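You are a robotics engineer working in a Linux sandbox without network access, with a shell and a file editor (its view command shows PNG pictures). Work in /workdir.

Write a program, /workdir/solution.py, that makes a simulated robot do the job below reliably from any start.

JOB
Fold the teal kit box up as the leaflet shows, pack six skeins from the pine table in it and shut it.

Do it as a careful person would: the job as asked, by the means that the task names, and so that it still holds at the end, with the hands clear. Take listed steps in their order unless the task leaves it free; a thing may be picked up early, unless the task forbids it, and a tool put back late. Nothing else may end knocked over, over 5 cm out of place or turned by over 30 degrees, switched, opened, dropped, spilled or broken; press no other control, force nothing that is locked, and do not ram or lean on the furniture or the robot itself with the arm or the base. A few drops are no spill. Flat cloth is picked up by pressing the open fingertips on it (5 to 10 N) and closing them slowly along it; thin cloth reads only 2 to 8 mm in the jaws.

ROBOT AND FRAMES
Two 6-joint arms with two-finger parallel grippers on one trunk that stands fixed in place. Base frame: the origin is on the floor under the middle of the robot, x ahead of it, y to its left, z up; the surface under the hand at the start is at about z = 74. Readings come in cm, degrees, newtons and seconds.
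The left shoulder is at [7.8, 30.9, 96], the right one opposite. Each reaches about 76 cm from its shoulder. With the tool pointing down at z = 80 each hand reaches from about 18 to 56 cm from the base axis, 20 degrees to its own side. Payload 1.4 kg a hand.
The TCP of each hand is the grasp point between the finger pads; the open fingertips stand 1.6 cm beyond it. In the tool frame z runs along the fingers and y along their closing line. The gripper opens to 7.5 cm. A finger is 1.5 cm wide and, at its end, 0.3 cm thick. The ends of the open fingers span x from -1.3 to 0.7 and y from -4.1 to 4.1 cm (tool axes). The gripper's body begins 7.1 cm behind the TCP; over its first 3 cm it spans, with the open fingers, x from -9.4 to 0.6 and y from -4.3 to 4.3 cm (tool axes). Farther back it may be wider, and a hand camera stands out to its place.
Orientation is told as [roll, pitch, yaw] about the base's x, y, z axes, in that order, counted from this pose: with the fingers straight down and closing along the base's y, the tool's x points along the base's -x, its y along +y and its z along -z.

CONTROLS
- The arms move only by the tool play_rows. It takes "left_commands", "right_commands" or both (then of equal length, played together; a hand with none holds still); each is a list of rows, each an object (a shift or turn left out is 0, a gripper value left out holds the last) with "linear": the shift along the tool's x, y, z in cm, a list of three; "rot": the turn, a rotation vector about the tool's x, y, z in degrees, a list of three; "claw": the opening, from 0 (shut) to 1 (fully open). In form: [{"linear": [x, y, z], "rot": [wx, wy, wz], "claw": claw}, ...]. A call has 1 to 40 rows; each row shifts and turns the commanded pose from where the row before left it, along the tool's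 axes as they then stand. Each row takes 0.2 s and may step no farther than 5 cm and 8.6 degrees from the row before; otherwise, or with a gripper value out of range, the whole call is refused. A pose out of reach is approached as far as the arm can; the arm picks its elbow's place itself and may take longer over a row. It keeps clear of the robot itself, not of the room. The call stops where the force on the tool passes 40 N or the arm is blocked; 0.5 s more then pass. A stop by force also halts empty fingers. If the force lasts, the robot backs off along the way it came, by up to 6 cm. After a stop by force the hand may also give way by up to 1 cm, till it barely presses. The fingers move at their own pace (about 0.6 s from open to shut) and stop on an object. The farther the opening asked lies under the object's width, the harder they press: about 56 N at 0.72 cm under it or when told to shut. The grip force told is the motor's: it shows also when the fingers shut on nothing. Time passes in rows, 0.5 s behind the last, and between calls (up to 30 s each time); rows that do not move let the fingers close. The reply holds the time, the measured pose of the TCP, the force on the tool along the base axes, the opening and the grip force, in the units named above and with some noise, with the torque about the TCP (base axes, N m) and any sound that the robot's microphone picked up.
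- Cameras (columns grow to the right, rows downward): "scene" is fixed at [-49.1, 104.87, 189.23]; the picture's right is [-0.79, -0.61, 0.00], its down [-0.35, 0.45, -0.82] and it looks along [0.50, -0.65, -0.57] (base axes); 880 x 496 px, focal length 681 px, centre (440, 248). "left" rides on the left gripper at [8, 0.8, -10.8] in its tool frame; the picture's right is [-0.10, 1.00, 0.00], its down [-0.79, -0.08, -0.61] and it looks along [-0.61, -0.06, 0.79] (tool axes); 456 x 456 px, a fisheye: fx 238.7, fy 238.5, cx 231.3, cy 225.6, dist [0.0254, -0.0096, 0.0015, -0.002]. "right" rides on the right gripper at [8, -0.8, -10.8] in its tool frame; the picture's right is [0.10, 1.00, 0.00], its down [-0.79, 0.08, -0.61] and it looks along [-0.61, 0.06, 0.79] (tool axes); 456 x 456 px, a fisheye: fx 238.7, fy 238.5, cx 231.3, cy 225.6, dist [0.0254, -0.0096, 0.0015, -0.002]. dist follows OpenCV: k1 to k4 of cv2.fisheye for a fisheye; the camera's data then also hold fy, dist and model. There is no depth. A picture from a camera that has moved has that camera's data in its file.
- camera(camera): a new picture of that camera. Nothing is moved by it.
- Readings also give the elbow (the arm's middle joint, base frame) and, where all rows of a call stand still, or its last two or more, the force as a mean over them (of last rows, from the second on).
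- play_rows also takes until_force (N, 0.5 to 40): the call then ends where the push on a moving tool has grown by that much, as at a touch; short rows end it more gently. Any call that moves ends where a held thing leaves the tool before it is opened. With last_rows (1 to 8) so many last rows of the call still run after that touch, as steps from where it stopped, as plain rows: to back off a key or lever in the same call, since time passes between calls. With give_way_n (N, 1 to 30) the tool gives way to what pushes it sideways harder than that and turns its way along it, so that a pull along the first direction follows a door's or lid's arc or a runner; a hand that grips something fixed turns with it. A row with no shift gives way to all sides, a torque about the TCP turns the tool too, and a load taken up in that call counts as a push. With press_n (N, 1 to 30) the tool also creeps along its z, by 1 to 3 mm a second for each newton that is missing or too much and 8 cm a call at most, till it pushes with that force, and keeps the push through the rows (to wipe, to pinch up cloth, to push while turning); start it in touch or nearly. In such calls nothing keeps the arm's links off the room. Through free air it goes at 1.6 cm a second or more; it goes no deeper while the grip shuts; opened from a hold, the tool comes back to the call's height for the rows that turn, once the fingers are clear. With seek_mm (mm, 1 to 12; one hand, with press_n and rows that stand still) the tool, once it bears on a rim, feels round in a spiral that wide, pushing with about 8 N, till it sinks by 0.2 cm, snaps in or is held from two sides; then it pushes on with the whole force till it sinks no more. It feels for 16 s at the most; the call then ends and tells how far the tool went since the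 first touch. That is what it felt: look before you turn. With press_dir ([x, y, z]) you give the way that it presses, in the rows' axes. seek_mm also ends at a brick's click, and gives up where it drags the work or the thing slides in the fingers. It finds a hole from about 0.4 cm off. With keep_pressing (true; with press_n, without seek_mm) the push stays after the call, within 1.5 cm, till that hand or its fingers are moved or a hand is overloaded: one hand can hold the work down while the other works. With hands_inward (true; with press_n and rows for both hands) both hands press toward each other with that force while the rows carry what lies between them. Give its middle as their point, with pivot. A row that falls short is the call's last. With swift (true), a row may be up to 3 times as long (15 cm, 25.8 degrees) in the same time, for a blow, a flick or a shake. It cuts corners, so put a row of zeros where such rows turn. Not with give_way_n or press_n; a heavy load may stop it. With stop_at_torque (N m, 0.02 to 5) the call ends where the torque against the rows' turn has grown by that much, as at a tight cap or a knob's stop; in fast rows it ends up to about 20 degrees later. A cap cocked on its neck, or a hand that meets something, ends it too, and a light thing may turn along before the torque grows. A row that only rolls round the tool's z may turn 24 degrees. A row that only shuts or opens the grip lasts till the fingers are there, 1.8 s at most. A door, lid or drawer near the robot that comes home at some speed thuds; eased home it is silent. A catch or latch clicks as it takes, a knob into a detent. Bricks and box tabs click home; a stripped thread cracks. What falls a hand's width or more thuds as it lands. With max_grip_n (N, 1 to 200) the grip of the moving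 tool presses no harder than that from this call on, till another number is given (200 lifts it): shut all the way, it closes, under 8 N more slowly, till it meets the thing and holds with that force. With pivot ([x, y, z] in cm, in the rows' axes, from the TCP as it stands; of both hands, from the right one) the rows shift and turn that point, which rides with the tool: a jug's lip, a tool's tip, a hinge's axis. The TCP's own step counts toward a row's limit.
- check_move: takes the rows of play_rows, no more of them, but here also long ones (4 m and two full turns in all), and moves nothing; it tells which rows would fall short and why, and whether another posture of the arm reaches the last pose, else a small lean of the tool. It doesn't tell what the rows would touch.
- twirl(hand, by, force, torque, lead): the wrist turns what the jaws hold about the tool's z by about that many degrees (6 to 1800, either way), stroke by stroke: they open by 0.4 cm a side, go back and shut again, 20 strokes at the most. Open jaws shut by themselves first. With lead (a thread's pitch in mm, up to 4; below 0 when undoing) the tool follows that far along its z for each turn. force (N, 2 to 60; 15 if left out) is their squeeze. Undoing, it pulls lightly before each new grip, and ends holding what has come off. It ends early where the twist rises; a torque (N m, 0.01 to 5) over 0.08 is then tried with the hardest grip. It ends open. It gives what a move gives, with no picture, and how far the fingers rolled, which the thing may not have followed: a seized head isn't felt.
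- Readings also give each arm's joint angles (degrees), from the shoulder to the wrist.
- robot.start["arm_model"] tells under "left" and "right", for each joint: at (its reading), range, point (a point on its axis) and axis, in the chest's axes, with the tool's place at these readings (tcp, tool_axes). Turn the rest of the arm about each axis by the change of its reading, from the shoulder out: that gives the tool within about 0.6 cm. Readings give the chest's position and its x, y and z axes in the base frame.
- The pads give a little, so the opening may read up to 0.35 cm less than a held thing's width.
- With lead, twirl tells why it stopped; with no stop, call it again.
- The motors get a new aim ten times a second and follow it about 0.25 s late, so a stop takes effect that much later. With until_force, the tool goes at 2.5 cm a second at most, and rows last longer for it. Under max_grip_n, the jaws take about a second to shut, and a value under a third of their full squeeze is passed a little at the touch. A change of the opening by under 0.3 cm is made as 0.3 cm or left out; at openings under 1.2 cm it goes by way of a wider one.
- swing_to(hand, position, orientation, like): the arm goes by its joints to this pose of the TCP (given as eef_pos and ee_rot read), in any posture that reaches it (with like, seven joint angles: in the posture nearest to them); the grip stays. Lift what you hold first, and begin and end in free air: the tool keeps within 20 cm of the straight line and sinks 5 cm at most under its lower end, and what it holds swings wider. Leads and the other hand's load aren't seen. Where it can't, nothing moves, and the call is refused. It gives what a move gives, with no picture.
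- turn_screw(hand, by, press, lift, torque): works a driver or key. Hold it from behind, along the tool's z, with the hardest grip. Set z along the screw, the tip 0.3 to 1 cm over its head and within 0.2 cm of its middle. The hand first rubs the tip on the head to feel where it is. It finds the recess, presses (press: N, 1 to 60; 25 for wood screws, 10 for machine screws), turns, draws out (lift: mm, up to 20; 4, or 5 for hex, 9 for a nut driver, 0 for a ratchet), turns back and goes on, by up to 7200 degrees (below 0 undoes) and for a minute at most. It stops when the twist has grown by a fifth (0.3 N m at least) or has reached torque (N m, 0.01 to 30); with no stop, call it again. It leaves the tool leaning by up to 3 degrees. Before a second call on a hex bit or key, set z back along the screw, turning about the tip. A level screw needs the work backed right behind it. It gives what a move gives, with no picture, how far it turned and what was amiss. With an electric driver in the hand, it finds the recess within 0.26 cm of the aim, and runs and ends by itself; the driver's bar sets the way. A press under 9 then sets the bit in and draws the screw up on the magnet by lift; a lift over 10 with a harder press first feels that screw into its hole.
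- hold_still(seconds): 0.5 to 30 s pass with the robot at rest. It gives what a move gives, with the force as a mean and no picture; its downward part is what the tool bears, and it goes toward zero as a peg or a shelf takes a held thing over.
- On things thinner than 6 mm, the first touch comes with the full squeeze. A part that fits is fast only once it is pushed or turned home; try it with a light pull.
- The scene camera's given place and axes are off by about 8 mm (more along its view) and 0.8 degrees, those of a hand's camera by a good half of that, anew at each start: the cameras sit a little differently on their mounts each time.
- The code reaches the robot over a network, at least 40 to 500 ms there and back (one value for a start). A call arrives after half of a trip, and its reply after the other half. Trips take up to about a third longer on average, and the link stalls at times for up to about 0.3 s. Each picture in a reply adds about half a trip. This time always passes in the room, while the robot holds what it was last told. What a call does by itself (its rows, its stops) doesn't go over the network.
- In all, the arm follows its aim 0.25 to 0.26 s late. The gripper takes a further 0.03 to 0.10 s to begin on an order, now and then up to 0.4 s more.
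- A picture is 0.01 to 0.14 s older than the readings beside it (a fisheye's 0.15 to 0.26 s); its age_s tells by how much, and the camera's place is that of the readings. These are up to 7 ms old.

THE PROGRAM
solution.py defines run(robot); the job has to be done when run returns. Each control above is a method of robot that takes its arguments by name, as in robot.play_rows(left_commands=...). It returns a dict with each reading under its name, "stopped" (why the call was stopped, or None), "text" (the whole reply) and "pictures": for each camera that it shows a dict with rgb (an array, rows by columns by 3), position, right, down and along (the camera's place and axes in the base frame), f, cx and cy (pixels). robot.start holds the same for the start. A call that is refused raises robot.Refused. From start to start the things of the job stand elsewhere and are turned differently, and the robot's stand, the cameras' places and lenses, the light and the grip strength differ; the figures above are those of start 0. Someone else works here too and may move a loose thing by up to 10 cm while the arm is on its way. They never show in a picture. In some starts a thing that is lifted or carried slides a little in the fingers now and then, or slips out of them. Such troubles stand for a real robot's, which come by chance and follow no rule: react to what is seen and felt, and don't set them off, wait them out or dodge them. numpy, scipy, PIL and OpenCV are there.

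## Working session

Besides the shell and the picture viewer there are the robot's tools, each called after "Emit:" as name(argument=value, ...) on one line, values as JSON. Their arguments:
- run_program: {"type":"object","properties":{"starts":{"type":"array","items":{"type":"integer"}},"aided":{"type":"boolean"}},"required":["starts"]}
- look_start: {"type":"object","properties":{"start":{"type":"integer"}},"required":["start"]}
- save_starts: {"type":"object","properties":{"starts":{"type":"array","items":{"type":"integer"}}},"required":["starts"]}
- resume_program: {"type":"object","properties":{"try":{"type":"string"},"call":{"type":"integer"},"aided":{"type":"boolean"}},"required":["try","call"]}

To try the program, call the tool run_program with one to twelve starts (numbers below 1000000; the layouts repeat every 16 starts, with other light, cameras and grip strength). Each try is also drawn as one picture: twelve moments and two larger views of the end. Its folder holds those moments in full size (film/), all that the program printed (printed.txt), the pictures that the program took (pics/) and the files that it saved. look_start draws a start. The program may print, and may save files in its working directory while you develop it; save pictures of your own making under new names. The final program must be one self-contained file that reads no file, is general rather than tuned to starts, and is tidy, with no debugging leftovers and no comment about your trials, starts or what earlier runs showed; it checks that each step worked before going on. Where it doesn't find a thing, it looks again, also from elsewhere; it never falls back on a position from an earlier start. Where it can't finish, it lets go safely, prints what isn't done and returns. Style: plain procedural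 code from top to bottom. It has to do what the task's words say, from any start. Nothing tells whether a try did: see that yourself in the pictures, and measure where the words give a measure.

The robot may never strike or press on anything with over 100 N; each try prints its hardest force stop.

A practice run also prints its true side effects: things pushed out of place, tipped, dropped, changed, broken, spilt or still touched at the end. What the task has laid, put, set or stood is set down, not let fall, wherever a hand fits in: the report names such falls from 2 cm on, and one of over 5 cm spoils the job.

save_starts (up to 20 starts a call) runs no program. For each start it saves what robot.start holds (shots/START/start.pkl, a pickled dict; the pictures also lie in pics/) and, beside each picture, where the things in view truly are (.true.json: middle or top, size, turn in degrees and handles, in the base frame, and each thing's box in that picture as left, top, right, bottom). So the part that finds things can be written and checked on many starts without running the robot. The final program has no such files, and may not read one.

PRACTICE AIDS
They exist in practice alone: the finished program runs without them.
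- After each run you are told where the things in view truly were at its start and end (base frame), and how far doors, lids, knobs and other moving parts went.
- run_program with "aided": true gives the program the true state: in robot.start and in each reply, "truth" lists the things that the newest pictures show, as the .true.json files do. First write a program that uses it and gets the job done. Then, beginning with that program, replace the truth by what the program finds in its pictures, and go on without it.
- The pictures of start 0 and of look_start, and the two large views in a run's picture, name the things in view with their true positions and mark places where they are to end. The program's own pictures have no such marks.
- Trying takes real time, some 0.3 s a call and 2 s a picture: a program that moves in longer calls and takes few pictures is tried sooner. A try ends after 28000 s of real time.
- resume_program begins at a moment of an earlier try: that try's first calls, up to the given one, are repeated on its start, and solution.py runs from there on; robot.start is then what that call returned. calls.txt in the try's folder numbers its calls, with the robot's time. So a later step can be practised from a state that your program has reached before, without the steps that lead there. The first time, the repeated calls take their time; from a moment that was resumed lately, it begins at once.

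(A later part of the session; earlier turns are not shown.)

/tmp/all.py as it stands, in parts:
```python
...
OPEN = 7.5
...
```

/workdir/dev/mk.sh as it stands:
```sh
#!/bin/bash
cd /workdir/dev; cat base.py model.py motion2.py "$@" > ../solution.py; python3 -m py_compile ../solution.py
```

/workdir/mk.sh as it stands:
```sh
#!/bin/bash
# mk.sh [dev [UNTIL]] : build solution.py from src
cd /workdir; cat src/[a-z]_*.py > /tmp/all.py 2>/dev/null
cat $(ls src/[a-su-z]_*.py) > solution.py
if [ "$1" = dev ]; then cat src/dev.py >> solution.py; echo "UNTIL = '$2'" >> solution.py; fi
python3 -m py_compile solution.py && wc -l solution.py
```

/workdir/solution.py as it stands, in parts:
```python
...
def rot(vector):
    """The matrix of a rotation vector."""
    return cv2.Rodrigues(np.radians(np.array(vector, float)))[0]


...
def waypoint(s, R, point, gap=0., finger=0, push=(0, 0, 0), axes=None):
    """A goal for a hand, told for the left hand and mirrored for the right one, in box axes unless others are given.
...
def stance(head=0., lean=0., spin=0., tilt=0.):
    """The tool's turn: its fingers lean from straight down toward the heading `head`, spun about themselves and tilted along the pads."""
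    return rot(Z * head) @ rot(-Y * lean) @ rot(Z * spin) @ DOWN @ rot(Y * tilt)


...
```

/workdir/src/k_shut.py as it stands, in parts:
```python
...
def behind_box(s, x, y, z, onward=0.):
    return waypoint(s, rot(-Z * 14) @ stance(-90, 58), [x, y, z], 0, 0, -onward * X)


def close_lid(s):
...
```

```bash
cd /workdir; cat src/j_pack.py src/k_shut.py src/z_run.py src/dev.py; cat dev/dry2.py tmp/d1.py tmp/d2.py dev/L.sh dev/base.py dev/show.py
```

```text
# ------------------------------------------------------------------ packing

SLOTS = np.array([(x, y, CARD) for x in (2.8, -2.3) for y in (5.7, -5.7, 0)])


def lay_in(s, slot, lean):
    """Carry the held skein over the side wall and set it down on the box's floor, leaning as nearly as may be as it was taken."""
    def at(x, y, height):
        return waypoint(s, stance(0, lean), [x + .35, y, CARD + 1.3 + height])

    x, y = slot[0], s * slot[1]
    lean = np.clip(lean, 12 if x > 0 else 0, min(22, 2.5 * (S.box[0, 3] + x - 27)))
    go(s, at(x, 15.5, 5.4), at(x, y, 5.4), carrying=True)
    picture(s)
    go(s, at(x, y, 3), speed=8, carrying=True)
    settle(s)
    go(s, at(x, y, -.1), speed=5, carrying=True)
    release_skein(s, opening(s) + 1)


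def pack():
    S.place = place_at(34.5)
    pull_box(S.place)
    skeins = find_skeins(6)
    for slot in SLOTS:
        place = max(skeins, key=lambda p: p[0] + 40 * (p[1] * slot[1] > 0))
        skeins = [p for p in skeins if p is not place]
        s = 1 if place[1] > S.box[1, 3] else -1
        lay_in(s, slot, lean_at(s, take_skein(s, place)))
        inspect(s)
        home(s)


# ------------------------------------------------------------------ shutting the lid

def at_corner(s, slope, flap, behind, radius, onward=0., gap=None, tilt=None):
    """The waypoint with one fingertip on the lid, `behind` the flap's crease, and the other on the flap, `radius` beyond it.

    slope is the lid's angle from where it lay flat; the fingers press with `onward` toward the lid's own crease.
    """
    back = min(slope - 5, 89)
    frames = panel_frames({'back': back, 'lid': slope - back, 'flap': flap})
    far, near = apply(frames[INDEX['lid']], [24.4 - behind, 0, -.15]), apply(frames[INDEX['flap']], [24.4 + radius, 0, -.05])
    tilt = np.degrees(np.arctan2(far[2] - near[2], far[0] - near[0])) if tilt is None else tilt
    push = frames[INDEX['lid'], :3, :3] @ [-onward, 0, 1]
    return waypoint(s, rot(-Y * tilt) @ stance(-90, 25), far, np.linalg.norm(far - near) if gap is None else gap, 1, push)


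def behind_box(s, x, y, z, onward=0.):
    return waypoint(s, rot(-Z * 14) @ stance(-90, 58), [x, y, z], 0, 0, -onward * X)


def close_lid(s):
    def over_lid(x, z, lean, down=0.):
        return waypoint(s, rot(-Y * lean) @ stance(-90, 25), [x, 0, z], OPEN, 1, -down * Z)

    pull_box(S.place)
    hold_front(-s)
    now = S.angles['back']
    x, z = 8.4 + 17.5 * cosd(now), 17.5 * sind(now)
    travel(s, over_lid(x - 3, z + 9, 15))
    go(s, over_lid(x, z + 5, 15), over_lid(x + .3, z - 1.8, 10))
    go(s, *[at_corner(s, slope, 57, behind, 2.4, 0, OPEN, tilt)
            for slope, behind, tilt in ((now + 6, 2.2, 8), (70, 1.8, 0), (90, 1.4, -10), (115, .9, -22))], speed=10)
    go(s, at_corner(s, 115, 57, .9, 2.4, 0, 3.1, -22), speed=5)
    go(s, at_corner(s, 115, 85, 2, 2.4, 3), speed=4)
    go(s, at_corner(s, 115, 98, 2.8, 2.4, 4.3), speed=4)

    go(-s, at_front_wall(-s, 0, 0), at_front_wall(-s, 0, 2), at_front_wall(-s, 0, 2), at_front_wall(-s, 2.5, 2), speed=8)
    go(-s, waypoint(-s, stance(-90, 45), [-4, 15, 8], 2), behind_box(-s, 10, 13.5, 8), behind_box(-s, 10, 1, 3), speed=12)
    go(-s, behind_box(-s, 7.3, 0, 2.8, 1), speed=4)
    for slope, flap, behind, radius, onward in ((130, 105, 3.2, 3, 4), (145, 112, 4, 3.3, 6), (145, 112, 4, 3.3, 7), (152, 112, 4.3, 3.3, 7),
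                                                (158, 112, 4.5, 3.2, 7), (164, 112, 4.5, 2.6, 7), (170, 105, 4.5, 1.8, 5)):
        move({s: [at_corner(s, slope, flap, behind, radius, onward)], -s: [behind_box(-s, 7.3, 0, 2.8, onward - 1)]}, speed=5)
    move({s: [at_corner(s, 171, 90, 4, 1.3, 0, OPEN, 0)], -s: [behind_box(-s, 7.3, 0, 2.8, 1)]}, speed=5)
    go(s, over_lid(-3, 5.6, 0, 2), over_lid(-3, 5, 0, 3), speed=4)
    wait(6)
    go(s, over_lid(-3, 5, 0), over_lid(-3, 6, 0), speed=3)
    let_go(s, 14)
    go(-s, behind_box(-s, 10, 1, 3), behind_box(-s, 10, 13, 9))
    home(-s)


def shut():
    def check():
        S.angles.update(back=89, flap=88)
        return folded(1, 'lid', 90, 80)

    work('the lid is not shut', lambda: close_lid(-1), check, 1)
# ------------------------------------------------------------------ the job

def begin(robot):
    S.robot, S.reply, S.clicks = robot, robot.start, 0
    S.arm = {s: arm_model(robot.start, s) for s in HAND}
    S.straight = {s: chain(s, np.array([0, 0, 90, 0, 90, 0])) for s in HAND}
    S.hand = {s: SimpleNamespace(offset=np.zeros(6), shift=np.zeros(3), mount=np.eye(4), way=np.zeros(6), goal=SimpleNamespace(gap=OPEN))
              for s in HAND}
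    S.lens = {s: inv(read_pose(robot.start, s)) @ make_view(robot.start['pictures'][HAND[s]]).pose for s in HAND}
    S.box, S.angles = MIDDLE, {}
    for s in HAND:
        start_afresh(s)


def get_ready():
    for s in HAND:
        home(s)
    calibrate()
    S.place = working_place()
    make_room(S.place)


def fold_sides():
    s = first_side()
    fold_side(s)
    shift_box(s, S.place)
    fold_side(-s)


def fold_front_ears():
    for s in HAND:
        fold_ear(s, 'front ear', bend_front_ear)


STEPS = [(get_ready, 'making room'), (fold_sides, 'the sides'), (fold_front_ears, 'the front ears'),
         (start_front, 'the front wall'), (lock_front, 'the inner wall'), (fold_back_ears, 'the back ears'),
         (start_back, 'the back wall'), (fold_left_wing, 'the left wing'), (fold_right_wing, 'the right wing'), (fold_flap, 'the flap'),
         (pack, 'packing'), (shut, 'shutting the lid')]


def run(robot):
    begin(robot)
    for k, (step, _) in enumerate(STEPS):
        try:
            step()
        except (GiveUp, Mishap, robot.Refused) as reason:
            print(f'Stopped: {reason}. Not done: ' + ', '.join(name for _, name in STEPS[k:]) + '.')
            back_off()
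            return


# ================================================================== DEV ONLY
import pickle, sys, glob, traceback
DEV = SimpleNamespace(calls=0, shots=[], ang={}, box=None, skeins=[], quiet=0, seen={}, n=0, track=[])
NAMES = {'front wall': 'front', 'wall top': 'rim', 'inner wall': 'inner', 'back wall': 'back', 'lid': 'lid', 'lid flap': 'flap'}
for _s in HAND:
    NAMES.update({HAND[_s] + ' side': ('side', _s), HAND[_s] + ' front ear': ('front ear', _s), HAND[_s] + ' back ear': ('back ear', _s), HAND[_s] + ' lid wing': ('wing', _s)})
def short(n): return n if isinstance(n, str) else {'side': 's', 'front ear': 'fe', 'back ear': 'be', 'wing': 'w'}[n[0]] + 'RL'[n[1] > 0]
def fmt(v, d=1): return ','.join(f'{x:.{d}f}' for x in np.ravel(v))
def log(*a):
    with open('log.txt', 'a') as f: print(*a, file=f)
def truth(r):
    DEV.seen = {}
    for t in r.get('truth', []):
        if t['name'] == 'teal kit box': DEV.box = t['centre'] + [t['yaw'] + 90, t['tilt']]
        elif t['name'][13:] in NAMES: DEV.seen[NAMES[t['name'][13:]]] = t['now']
    sk = [t['centre'] + [t['tilt']] for t in r.get('truth', []) if t['name'] == 'skein']
    DEV.skeins = sk
    for t in r.get('truth', []):
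        for n, d in (('lid', 11.1), ('lid flap', 19.4)):
            if t['name'] == 'teal kit box ' + n and 'back' not in DEV.seen and DEV.box and DEV.box[4] < 3:
                p = apply(inv(on_table(DEV.box[0], DEV.box[1], DEV.box[3])), t['centre'])
                c = apply(panel_frames({**DEV.ang, **DEV.seen, 'back': 0})[INDEX[NAMES[n]]], [6.9 + d, 0, .125])
                DEV.seen['back'] = np.degrees(np.angle(complex(p[0] - 6.9, p[2] - .125) / complex(c[0] - 6.9, c[2] - .125)))
    DEV.changed = {n: a for n, a in DEV.seen.items() if abs(a - DEV.ang.get(n, 0)) > .7}
    DEV.ang.update(DEV.changed)
def felt(s):
    h = S.hand[s]; q = joints_for(s, read_pose(S.reply, s)); give = joints_for(s, h.sent) - q - SAG
    T, pts, axs = chain(s, q); J = np.cross(axs, apply(T @ TIP, Y * h.goal.side) - pts) / 100
    return S.box[:3, :3].T @ np.linalg.lstsq(np.degrees(J / STIFF[:, None]) / DRAG[:, None], give / DRAG - np.clip(h.way, -1, 1) * .7, rcond=None)[0] * [1, s, 1]
def where():
    st = [f for f in traceback.extract_stack()[:-1] if f.name not in ('call', 'play', 'move', 'go', 'w_call', 'w_play', 'picture', 'w_picture', '<lambda>', 'w_look', 'where', '<listcomp>', '<dictcomp>')]
    return '<'.join(f'{f.name}:{f.lineno}' if i < 1 or st[-1].name in ('travel', 'rise', 'wait', 'grip', 'settle') else f.name for i, f in enumerate(st[::-1][:2]))
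def state(hands):
    out = []
    for s in hands:
        h = S.hand[s]; e = S.box[:3, :3].T @ (true_pose(s) @ TIP - h.goal.pose)[:3, 3] * [1, s, 1]
        out.append(f'{"RL"[s > 0]} {fmt(fingertip(s), 2)} e{fmt(e)} F{fmt(felt(s), 0)} o{opening(s):.1f}')
    return ' '.join(out)
def tstate():
    b = DEV.box and fmt(DEV.box)
    out = ('' if b == getattr(DEV, 'lastbox', 0) else f'box {b} ') + ' '.join(f'{short(n)}={a:.0f}' for n, a in DEV.changed.items())
    DEV.lastbox = b
    return out
_call = call
def w_call(control, **a):
    r = _call(control, **a); DEV.calls += 1; truth(r)
    extra = [l for l in r['text'].split('\n') if l and not l.startswith(('time', 'left_', 'right_', 'chest', 'left joints', 'right joints', 'stops so'))]
    if control == 'swing_to': pass
    elif control != 'camera':
        hands = [s for s in HAND if HAND[s] + '_commands' in a] or [s for s in HAND if S.hand[s].goal.pose[2, 3] < 89] or HAND
        log(DEV.calls, where(), state(hands), '|', tstate())
        for s in hands: h = S.hand[s]; DEV.track.append(dict(s=s, at=where(), want=h.joints.copy(), got=true_joints(s), read=joints_for(s, read_pose(r, s)), sent=joints_for(s, h.sent), way=h.way.copy(), push=h.goal.push, stop=r['stopped']))
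    elif DEV.changed: log(DEV.calls, 'camera |', tstate())
    if extra: log('   TEXT', extra)
    return r
call = w_call
def photo(s):
    r = S.robot.camera(camera=HAND[s]); DEV.calls += 1; truth(r); DEV.pic = r['pictures'][HAND[s]]
    if DEV.changed: log(DEV.calls, 'camera |', tstate())
    return DEV.pic
_picture = picture
def w_picture(s):
    view, camera = _picture(s)
    DEV.shots.append(dict(s=s, call=DEV.calls, at=where(), pic=DEV.pic, camera=camera, box=S.box, angles=dict(S.angles), tbox=DEV.box, ang={**DEV.ang, **DEV.seen}, skeins=DEV.skeins))
    return view, camera
picture = w_picture
_look = look
def w_look(s, *free):
    ok = _look(s, *free); DEV.shots[-1].update(after=S.box, angles_after=dict(S.angles), free=free)
    log(f'   LOOK#{len(DEV.shots) - 1}', 'RL'[s > 0], where(), ok, fmt([*S.box[:2, 3], heading_of(S.box)]), 'true', DEV.box and fmt(DEV.box),
        *[f'{short(n)}={S.angles.get(n, 0):.1f}({DEV.seen.get(n, DEV.ang.get(n, 0)):.1f}{"" if n in DEV.seen else "?"})' for n in free], f'fit {DEV.fit.matched}/{DEV.fit.share:.2f}/{DEV.fit.astray:.2f}/{DEV.fit.spread[:2].max():.2f}')
    return ok
look = w_look
_fit_card = fit_card
def fit_card(*a, **k):
    DEV.fit = _fit_card(*a, **k); return DEV.fit
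_back_off = back_off
def back_off():
    log('   BACKOFF', repr(sys.exc_info()[1])); _back_off()
_find_skeins = find_skeins
def find_skeins(n):
    f = _find_skeins(n); log('   SKEINS', *[fmt(p[:2]) for p in f]); return f
_fit_hands = fit_hands
def fit_hands(sights):
    w = _fit_hands(sights); log('   CAL', [len(v) for v in sights.values()], f'{w:.2f}', fmt([*S.box[:2, 3], heading_of(S.box)]), *[fmt(np.r_[h.offset, h.shift]) for h in S.hand.values()]); return w
_joints_at = joints_at
def joints_at(s, pose):
    q = _joints_at(s, pose); D = inv(frame(p=S.hand[s].shift) @ chain(s, q)[0] @ TIP) @ pose
    if sys._getframe(1).f_code.co_name == 'command_for' and (np.linalg.norm(D[:3, 3]) > .2 or np.linalg.norm(rotvec(D[:3, :3])) > 3) and DEV.n != DEV.calls:
        DEV.n = DEV.calls; log('   LIMIT', 'RL'[s > 0], fmt(q - S.hand[s].offset, 0), fmt([np.linalg.norm(D[:3, 3]), np.linalg.norm(rotvec(D[:3, :3]))]))
    return q
def plain(v):
    return v
def mark(tag):
    log('MARK', tag, 'call', DEV.calls, 'time', S.reply['time'], '|', ' '.join(f'{short(n)}={a:.0f}' for n, a in DEV.ang.items() if abs(a) > .7))
    pickle.dump((tag, {k: v for k, v in vars(S).items() if k != 'robot'} | {'reply': {k: v for k, v in S.reply.items() if k != 'pictures'}},
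                 {k: v for k, v in vars(DEV).items() if k not in ('shots', 'fit', 'pic', 'track')}), open(f'state_{tag}.pkl', 'wb'))
def run(robot):
    steps = [f for f, _ in STEPS]; names = [f.__name__ for f in steps]; first = 0
    if robot.start['time'] > 0:
        r = robot.start
        for f in sorted(glob.glob('/workdir/runs/*/state_*.pkl'))[::-1]:
            try: d = pickle.load(open(f, 'rb'))
            except Exception: continue
            if isinstance(d, tuple) and abs(d[1]['reply']['time'] - r['time']) < 1.5 and all(np.allclose(d[1]['reply'][h + '_eef_pos'], r[h + '_eef_pos'], atol=.05) for h in HAND.values()):
                vars(S).update(d[1]); vars(DEV).update(d[2]); S.robot = robot; log('resumed', f); first = names.index(d[0]) + 1; break
        else: return log('NO STATE')
    else:
        begin(robot); truth(robot.start)
    try:
        for f in steps[first:names.index(UNTIL) + 1 if UNTIL else None]:
            f(); mark(f.__name__)
        log('FINISHED')
    except (GiveUp, Mishap, robot.Refused) as e:
        log('GAVE UP', repr(e)); print('GAVE UP', repr(e))
    finally:
        pickle.dump(DEV.shots, open('shots.pkl', 'wb')); pickle.dump(DEV.track, open('track.pkl', 'wb'))
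# exec after base.py : dry run of steps with limits and clearances
from scipy.spatial import cKDTree
import traceback
def hand_spheres(gap):
    out = []
    for d in (0.15, 1, 2, 3, 4, 5.2, 6.5, 7.5):
        t = np.interp(d, [0, 2, 4, 5.5, 8], [.3, .7, 1.4, 2.6, 2.7]); w = np.interp(d, [0, 2, 4, 6, 7, 8], [1.4, 3, 5, 8.5, 10, 10])
        for x in np.linspace(.7 - t / 2, .7 - w + t / 2, 5):
            out += [(x, s * (gap / 2 + t / 2), 1.6 - d, t / 2, 0) for s in (1, -1)]
    out += [(x, y, -8.4, 1.3, 1) for x in np.linspace(-8.1, -.7, 5) for y in (-3, -1, 1, 3)]
    out += [(-4.4, 0, z, 3., 1) for z in (-11, -13, -15, -17, -19)]
    out += [(x, 0, -11.5, 1.2, 2) for x in (0, 2, 4, 6)] + [(9, 0, -12.2, 2.9, 2)]
    return np.array(out)
def spheres(s, q, gap):
    T, p, a = chain(s, q); T = frame(p=S.hand[s].shift) @ T; p = p + S.hand[s].shift
    H = hand_spheres(gap); H[:, :3] = apply(T, H[:, :3])
    w = apply(T, [-4.4, 0, 0]); w = w + T[:3, 2] * ((p[4] - w) @ T[:3, 2])
    c = lambda i: p[i] + a[i] * ((w - p[i]) @ a[i])
    out5 = a[4] * np.sign(a[4] @ (p[4] - w))
    more = [np.r_[w + out5 * d, 3.3, 3] for d in (0, 4, 6.5)] + [np.r_[c(3) + (c(2) - c(3)) * k, 3.8, 4] for k in np.linspace(0, 1, 8)]
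    return np.r_[H, more]
PART = ['finger', 'body', 'cam', 'j5', 'fore']
def panel_points(angles, skip=('floor',)):
    F = panel_frames(angles); out = []
    for n, (par, _, _, poly) in PANELS.items():
        if n in skip: continue
        poly = np.array(poly, np.float32); lo, hi = poly.min(0), poly.max(0)
        g = np.array([(x, y) for x in np.linspace(lo[0], hi[0], int((hi[0] - lo[0]) / .7) + 2) for y in np.linspace(lo[1], hi[1], int((hi[1] - lo[1]) / .7) + 2)
                      if cv2.pointPolygonTest(poly, (float(x), float(y)), True) > -.05])
        p = apply(F[INDEX[n]], np.c_[g, np.full(len(g), .125)])
        out.append(p[p[:, 2] > .6])
    return np.concatenate(out)
DRY = SimpleNamespace(rows=[], all=False, track={1: [], -1: []})
def play(paths, carrying=False):
    at = [f for f in traceback.extract_stack()[:-1] if f.name not in ('move', 'go', 'play', 'travel', 'rise', 'let_go', 'grip')][-1]
    m = dict(lim=(99,), hands=(99,), plat=(99,), tab=(99,), miss=(0,), ymax=(0,))
    for goals in zip(*paths.values()):
        for s, g in zip(paths, goals):
            h = S.hand[s]; h.goal = g; h.joints = joints_at(s, g.pose); h.X = spheres(s, h.joints, g.gap); DRY.track[s].append(h.X)
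            D = inv(frame(p=h.shift) @ chain(s, h.joints)[0] @ TIP) @ g.pose
            m['miss'] = max(m['miss'], (np.linalg.norm(rotvec(D[:3, :3])) + 10 * np.linalg.norm(D[:3, 3]),))
            q = h.joints - h.offset; lim = np.minimum(q - S.arm[s].range[:, 0], S.arm[s].range[:, 1] - q)
            m['lim'] = min(m['lim'], (lim.min(), f'j{lim.argmin() + 1}'))
            Y_ = h.X[h.X[:, 4] > 0]; z = Y_[:, 2] - Y_[:, 3] - TABLE; m['tab'] = min(m['tab'], (z.min(), PART[int(Y_[z.argmin(), 4])]))
            d = np.linalg.norm(np.maximum(np.abs(h.X[:, :3] - [0, 0, 87.5]) - [15, 38, 2.5], 0), axis=1) - h.X[:, 3]; m['plat'] = min(m['plat'], (d.min(), PART[int(h.X[d.argmin(), 4])]))
            low = h.X[h.X[:, 2] - h.X[:, 3] < 85]
            if s > 0 and len(low): m['ymax'] = max(m['ymax'], ((low[:, 1] + low[:, 3]).max(),))
        A, B = S.hand[1].X, S.hand[-1].X
        D = np.linalg.norm(A[:, None, :3] - B[None, :, :3], axis=2) - A[:, None, 3] - B[None, :, 3]; i, j = np.unravel_index(D.argmin(), D.shape)
        m['hands'] = min(m['hands'], (D.min(), PART[int(A[i, 4])] + '/' + PART[int(B[j, 4])]))
    bad = [k for k, lo in (('lim', 3), ('hands', 4), ('plat', 5), ('tab', 3.2)) if m[k][0] < lo] + ['miss'] * int(m['miss'][0] > 1) + ['ymax'] * int(m['ymax'][0] > 28)
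    if bad or DRY.all: print('  ', ''.join('RL'[s > 0] for s in paths), f'{at.name}:{at.lineno}', *[f'{k}={m[k][0]:.1f}{m[k][1] if len(m[k]) > 1 else ""}' for k in (m if DRY.all else bad)])
def call(control, **a): return dict(stopped=None)
def fingertip(s): return apply(inv(S.box) @ S.hand[s].goal.pose, Y * S.hand[s].goal.side) * [1, s, 1]
def opening(s): return S.hand[s].goal.gap
def settle(*a): pass
def look(*a): return True
def work(what, action, check, tries=3): action(); check()
def dry(x=40, y=0, **angles):
    load(0); S.box = S.place = on_table(x, y); S.angles = dict(angles); DRY.track = {1: [], -1: []}
    for s in HAND:
        h = S.hand[s]; h.offset = np.array([0, .7, -.7, -3.3, 0, 0]); h.shift = np.array([-1.5, 0, 0]); h.sent = np.eye(4)
        h.goal = waypoint(s, stance(-90, 0, 60), [-7, 27, 19], OPEN, axes=MIDDLE); h.joints = joints_at(s, h.goal.pose); h.X = spheres(s, h.joints, OPEN)
exec(open('/workdir/dev/base.py').read()); exec(open('/workdir/dev/dry2.py').read())
def opening(s): return .9
for x,y in ((34.5,0),(34.5,3),(36,0)):
    print(x,y); dry(x,y,back=44); close_lid(-1)
exec(open('/workdir/dev/base.py').read()); exec(open('/workdir/dev/dry2.py').read())
cases=[]
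base={**{('side',s):90 for s in HAND},**{(n,s):90 for s in HAND for n in ('front ear','back ear','wing')},'front':90,'rim':80,'inner':99,'back':89,'flap':95}
for y in (0,2):
    dry(34.5,y,back=44); s=1
    T=[spheres(s,joints_at(s,w.pose),w.gap) for w in [at_corner(s,*a) for a in ((115,98,2.8,2.4),(130,105,3.2,3),(145,112,4,3.3),(158,112,4.5,3.2),(170,105,4.5,1.8))]+[at_corner(s,171,90,4,1.3,0,OPEN,0),waypoint(s,stance(-90,25),[-3,0,5],OPEN,1)]]
    cases.append((S.box,np.concatenate(T),cKDTree(apply(S.box,np.concatenate([panel_points({**base,'lid':l}) for l in (25,55,90)])))))
def score(v):
    out=[]
    for box,O,tree in cases:
        w=waypoint(-1,stance(*v[2:5]),[7.4,v[0],v[1]],axes=box); h=S.hand[-1]
        q=joints_for(-1,frame(p=-h.shift)@w.pose@inv(TIP)); Xs=spheres(-1,q,0); q=q-h.offset
        hands=(np.linalg.norm(Xs[:,None,:3]-O[:,:3],axis=2)-Xs[:,None,3]-O[:,3]).min()
        far=np.linalg.norm(Xs[:,:3]-w.pose[:3,3],axis=1)
        bx=((tree.query(Xs[:,:3])[0]-Xs[:,3])-.08*np.minimum(far,12))[far>1.5].min(); Y_=Xs[Xs[:,4]>0]; tab=(Y_[:,2]-Y_[:,3]-TABLE).min()
        lim=np.minimum(q-S.arm[-1].range[:,0],S.arm[-1].range[:,1]-q).min()
        out.append((hands,bx,tab,lim,-(Xs[:,0]+Xs[:,3]-.5*(Xs[:,2]-74)).max()))
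    hands,bx,tab,lim,xm=np.min(out,0)
    return min(hands-3.8,bx*3,tab-2.5,(lim-2)/3,xm+53),(hands,bx,tab,lim,xm)
print(np.round(score(np.array([0,2.8,-104,58,0.]))[1],1))
for seed in range(5):
    rng=np.random.default_rng(seed); lo=np.array([-.5,2,-180,0,-180]); hi=np.array([1,3.6,180,80,180]); best=(-99,np.array([0,2.8,-104,58,0.]),None)
    for i in range(1000):
        v=rng.uniform(lo,hi) if i<400 and seed else np.clip(best[1]+rng.normal(size=5)*[.5,.5,15,6,20]*rng.choice([.2,1]),lo,hi)
        sc,info=score(v)
        if sc>best[0]: best=(sc,v,info)
    print(best[1].round(1),np.round(best[2],1))
#!/bin/bash
# L.sh RUNDIR [from-regex] : compact log (drops travel/home lines without changes)
cat /workdir/runs/$1*/log.txt | sed -n "/${2:-.}/,\$p" | grep -vE '^[0-9]+ (travel|rise|wait)[^|]*\| *$' | sed -E 's/ e-?[0-9.]+,-?[0-9.]+,-?[0-9.]+//g; s/<(work|check|fold|slide|with_front_held)//' | cut -c1-${3:-170}
import pickle,sys,glob
import numpy as np
np.set_printoptions(precision=2,suppress=True,linewidth=200)
exec(open('/workdir/solution.py').read().split('# ================================================================== DEV')[0])
def load(k):
    class R: start=pickle.load(open(f'/workdir/shots/{k}/start.pkl','rb'))
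    begin(R); return R
# show.py RUN "idx list" [cols] [scale] [overlay 0/1] -> tmp/v.png
exec(open('/workdir/dev/base.py').read())
run=glob.glob(f'/workdir/runs/{sys.argv[1]}*')[0]
shots=pickle.load(open(run+'/shots.pkl','rb')); idx=eval(sys.argv[2]); cols=int(sys.argv[3]) if len(sys.argv)>3 else 3
sc=float(sys.argv[4]) if len(sys.argv)>4 else 1; ov=len(sys.argv)>5 and sys.argv[5]!='0'
ims=[]
for i in idx:
    d=shots[i]; im=cv2.resize(np.ascontiguousarray(d['pic']['rgb']),None,fx=sc,fy=sc,interpolation=cv2.INTER_CUBIC)
    if ov:
        v=make_view(d['pic']); box=d.get('after',d['box']); e=expected_edges(v,inv(box)@d['camera'],d['ang'] if sys.argv[5]=='2' else d.get('angles_after',d['angles']))
        for p in e.uv: cv2.circle(im,tuple(np.rint((p+.5)*sc-.5).astype(int)),1,(255,255,0),-1)
    cv2.putText(im,f"{i%len(shots)} {d['at'][:30]}",(3,14),0,.45,(255,255,255),1); ims.append(im)
while len(ims)%cols: ims.append(ims[0]*0)
cv2.imwrite('/workdir/tmp/v.png',np.vstack([np.hstack(ims[k:k+cols]) for k in range(0,len(ims),cols)])[...,::-1])
```

```bash
cd /workdir; python3 - <<'E'
import re
p='src/k_shut.py'; t=open(p).read()
t=t.replace("return waypoint(s, rot(-Z * 14) @ stance(-90, 58), [x, y, z], 0, 0, -onward * X)","return waypoint(s, stance(-115, 54, 51), [x, y, z], 0, 0, -onward * X)")
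t=t.replace("behind_box(-s, 7.3, 0, 2.8,","behind_box(-s, 7.4, 0, 3.2,").replace("behind_box(-s, 10, 1, 3)","behind_box(-s, 9.5, .5, 3.2)").replace("close_lid(-1)","close_lid(1)")
open(p,'w').write(t)
E
./mk.sh dev; sed -i 's/close_lid(-1)/close_lid(1)/' tmp/d1.py; python3 tmp/d1.py; grep -n "def close_lid" solution.py
```

```text
1599 solution.py
34.5 0
   L close_lid:1404 hands=3.8finger/j5
   L close_lid:1406 hands=3.7finger/j5
   L close_lid:1407 hands=3.2finger/j5
   L close_lid:1408 hands=3.3finger/j5
   R close_lid:1410 hands=3.0finger/j5
   R close_lid:1411 lim=1.5j4 miss=2.9
   R close_lid:1421 lim=1.5j4 miss=3.3
   R home:610 lim=1.5j4
34.5 3
   L close_lid:1404 hands=3.5finger/j5
   L close_lid:1406 hands=3.3finger/j5
   L close_lid:1407 hands=3.0finger/j5
   L close_lid:1408 hands=3.1finger/j5
   R close_lid:1410 hands=2.9finger/j5
   R close_lid:1411 lim=1.5j3 miss=1.6
   R close_lid:1421 lim=1.5j3 miss=1.9
36 0
   L close_lid:1404 hands=3.9finger/j5
   L close_lid:1406 lim=1.5j4 hands=3.8finger/j5
   L close_lid:1407 hands=3.4finger/j5
   L close_lid:1408 hands=3.4finger/j5
   R close_lid:1410 hands=3.1finger/j5
   R close_lid:1411 lim=1.5j3 miss=4.8
   R close_lid:1412 lim=1.5j3
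   R close_lid:1421 lim=1.5j3 miss=5.1
   R home:610 lim=1.5j4 miss=1.5
1394:def close_lid(s):
```

```bash
cd /workdir; python3 - <<'E'
import re
p='src/k_shut.py'; t=open(p).read()
t=t.replace("[24.4 - behind, 0, -.15]","[24.4 - behind, 1.5, -.15]").replace("[24.4 + radius, 0, -.05]","[24.4 + radius, 1.5, -.05]")
t=t.replace("stance(-90, 25), [x, 0, z], OPEN","stance(-90, 25), [x, 1.5, z], OPEN")
t=t.replace("behind_box(-s, 7.4, 0, 3.2,","behind_box(-s, 7.4, -1.2, 3.2,").replace("behind_box(-s, 9.5, .5, 3.2)","behind_box(-s, 9, -.5, 3.2)").replace("behind_box(-s, 10, 13.5, 8)","behind_box(-s, 9.5, 13, 7)").replace("behind_box(-s, 10, 13, 9)","behind_box(-s, 9, 12, 8)")
open(p,'w').write(t)
E
./mk.sh dev; python3 tmp/d1.py
```

```text
1599 solution.py
34.5 0
   R close_lid:1411 lim=1.5j4 miss=1.5
   R close_lid:1421 lim=1.5j4
34.5 3
   R close_lid:1411 lim=1.5j4
   R close_lid:1421 lim=2.4j4
36 0
   L close_lid:1406 lim=1.8j4
   R close_lid:1411 lim=1.5j3 miss=3.4
   R close_lid:1412 lim=1.5j3
   R close_lid:1421 lim=1.5j3 miss=2.9
   R home:610 lim=1.7j4
```

Emit:
resume_program(try="066_start0", call=500, aided=true)

```text
start 0: the program ran to its end; ended at 1148 s after 59 calls; force stops 0; side effects: none; picture: runs/067_start0/film.png
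truly, at the start (base frame, cm): teal kit box middle [45.6, -8.0, 74.1], turned -67.0 degrees; skein middle [35.0, -28.5, 75.3], turned -88.0 degrees; teal kit box inside top [45.8, -8.0, 74.3], turned -67.0 degrees; skein middle [45.0, 17.9, 75.3], turned 171.0 degrees; skein middle [42.3, -30.1, 75.3], turned -27.0 degrees; skein middle [53.2, 16.0, 75.3], turned -110.0 degrees; skein middle [52.6, -27.5, 75.3], turned 31.0 degrees; skein middle [67.1, 16.0, 75.3], turned -102.0 degrees; leaf pair middle [37.5, 42.2, 79.5], turned 0.0 degrees; leaf pair middle [37.5, 47.4, 79.5], turned 0.0 degrees; leaf pair middle [37.5, 37.0, 79.5], turned 0.0 degrees; leaf pair middle [37.5, 52.6, 79.5], turned 0.0 degrees; leaf stand middle [37.5, 42.2, 75.5], turned -90.0 degrees; leaf pair middle [37.5, 31.8, 79.5], turned 0.0 degrees; white planter middle [49.5, 54.5, 76.7], turned -90.0 degrees; long flipper middle [34.2, -68.0, 74.9], turned -94.0 degrees
truly, at the end (base frame, cm): teal kit box middle [34.8, 0.2, 74.1], turned -89.0 degrees; skein middle [29.7, 20.1, 75.3], turned 171.0 degrees; teal kit box inside top [35.0, 0.2, 74.3], turned -89.0 degrees; skein middle [36.8, 19.9, 75.3], turned -109.0 degrees; skein middle [37.3, 6.0, 75.6], turned -87.0 degrees; skein middle [35.0, -28.5, 75.3], turned -88.0 degrees; skein middle [39.1, -36.8, 75.3], turned -27.0 degrees; leaf pair middle [37.5, 31.8, 79.5], turned 0.0 degrees; leaf pair middle [37.5, 37.0, 79.5], turned 0.0 degrees; teal kit box right side middle [35.0, -9.4, 76.5], turned to 89.5 degrees (shut 90.0, open 0.0); teal kit box right back ear middle [41.6, -6.7, 76.5], turned to 88.6 degrees (shut 90.0, open 0.0); teal kit box right lid wing middle [49.0, -8.6, 83.2], turned to 93.9 degrees (shut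 90.0, open 0.0); leaf pair middle [37.5, 42.2, 79.5], turned 0.0 degrees; teal kit box left side middle [34.7, 9.9, 76.5], turned to 90.5 degrees (shut 90.0, open 0.0); leaf stand middle [37.5, 42.2, 75.5], turned -90.0 degrees; teal kit box left lid wing middle [48.7, 9.5, 83.2], turned to 94.9 degrees (shut 90.0, open 0.0)
truly, parts that move: teal kit box right side turns from 90 (shut) to 0 (open) degrees: 90.2 at the start, 89 to 90.2 on the way, 89.5 at the end; teal kit box right back ear turns from 90 (shut) to 0 (open) degrees: -42.8 at the start, -42.8 to 150.2 on the way, 88.6 at the end; teal kit box wall top turns from 90 (shut) to 0 (open) degrees: 80.1 at the start, 79.9 to 80.3 on the way, 79.9 at the end; teal kit box left side turns from 90 (shut) to 0 (open) degrees: 90.1 at the start, 90.1 to 91.1 on the way, 90.5 at the end; teal kit box front wall turns from 90 (shut) to 0 (open) degrees: 89.5 at the start, 89.5 to 90.4 on the way, 89.5 at the end; teal kit box left back ear turns from 90 (shut) to 0 (open) degrees: -42.8 at the start, -42.8 to 150.9 on the way, 89.1 at the end; teal kit box back wall turns from 90 (shut) to 0 (open) degrees: 0 at the start, -0.6 to 85.8 on the way, 43 at the end; teal kit box left lid wing turns from 90 (shut) to 0 (open) degrees: 0 at the start, -0.2 to 161 on the way, 94.9 at the end
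GAVE UP Mishap('no skein in the jaws')
```

```bash
cd /workdir; dev/L.sh 067; python3 dev/show.py 067 "list(range(-6,0))" 3 1
```

```text
resumed /workdir/runs/066_start0/state_fold_flap.pkl
   LOOK#0 L confirm_place:906<take_front True 30.7,-0.1,-1.6 true 30.9,-0.1,74.1,-2.0,0.0 fit 84/0.74/0.00/0.14
503 take_front:1175 L -6.65,7.30,3.02 F0,-2,-3 o4.0 | 
504 take_front:1176 L -6.77,7.23,2.89 F-0,-0,-0 o1.2 | 
505 grip:587<take_front:1177 L -6.79,7.24,2.88 F0,-0,-0 o0.9 | box 30.8,-0.1,74.2,-2.0,0.0 inner=100
506 slide:1197 L -3.14,7.08,2.90 F-0,0,1 o0.9 | box 34.8,0.0,74.2,1.0,0.0 
507 release_front:1188 L -6.24,6.88,10.23 F-0,1,1 o3.5 | box 34.9,0.0,74.1,1.0,0.0 inner=99
   LOOK#1 L inspect:729 True 34.7,-0.1,1.4 true 34.9,0.0,74.1,1.0,0.0 fit 185/0.86/0.00/0.13
   SKEINS 29.6,20.2 34.9,-28.7 36.8,20.1 42.1,-30.3 43.1,20.0 52.5,-27.7
524 take_skein:815<pack L 9.40,19.78,1.17 F-0,0,1 o7.5 | 
525 grip:587<take_skein:817 L 9.37,19.78,1.16 F-0,0,0 o4.7 | 
526 take_skein:819<pack L 9.71,19.79,4.65 F-0,0,2 o4.7 | 
527 lay_in:1354<pack L 3.18,5.69,6.97 F0,0,0 o4.7 | 
529 lay_in:1356<pack L 2.94,5.75,4.55 F1,-0,-1 o4.7 | 
530 settle:580<lay_in:1357 L 3.10,5.62,4.44 F0,-0,-1 o4.7 | 
531 lay_in:1358<pack L 3.07,5.72,1.52 F0,0,-0 o4.7 | 
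532 grip:587<release_skein:828 L 3.17,5.69,1.47 F-0,0,1 o5.7 | box 34.8,0.2,74.1,1.0,0.0 
533 rise:602<release_skein:829 L 3.11,5.77,9.07 F-0,0,1 o5.7 | box 34.8,0.3,74.1,1.0,0.0 
   LOOK#6 L inspect:729<pack True 34.6,0.3,1.1 true 34.8,0.3,74.1,1.0,0.0 fit 185/0.84/0.00/0.13
540 take_skein:815<pack R 17.61,28.45,1.50 F1,-0,-2 o7.5 | 
541 grip:587<take_skein:817 R 17.63,28.49,1.45 F0,-0,-1 o4.7 | 
542 take_skein:819<pack R 17.60,28.44,4.70 F-0,-0,1 o4.7 | 
543 lay_in:1354<pack R 2.98,5.71,6.77 F-1,1,2 o4.7 | 
545 lay_in:1356<pack R 2.94,5.73,4.42 F-0,0,1 o4.7 | 
546 settle:580<lay_in:1357 R 2.87,5.80,4.23 F-0,1,2 o4.7 | 
547 settle:580<lay_in:1357 R 3.34,5.81,4.56 F-0,0,1 o4.7 | 
548 settle:580<lay_in:1357 R 3.04,6.02,4.24 F-1,0,3 o4.7 | 
549 lay_in:1358<pack R 3.14,5.80,1.78 F1,-0,-3 o4.7 | 
550 grip:587<release_skein:828 R 3.30,5.66,1.81 F0,-0,-2 o5.7 | box 34.8,0.2,74.1,1.0,0.0 
   LOOK#9 R inspect:729<pack True 34.7,0.1,0.2 true 34.8,0.2,74.1,1.0,0.0 fit 185/0.86/0.01/0.14
558 take_skein:815<pack R 7.93,30.56,1.25 F1,0,-2 o7.4 | 
559 grip:587<take_skein:817 R 7.66,30.63,0.97 F-0,-0,0 o0.0 | 
GAVE UP Mishap('no skein in the jaws')
```

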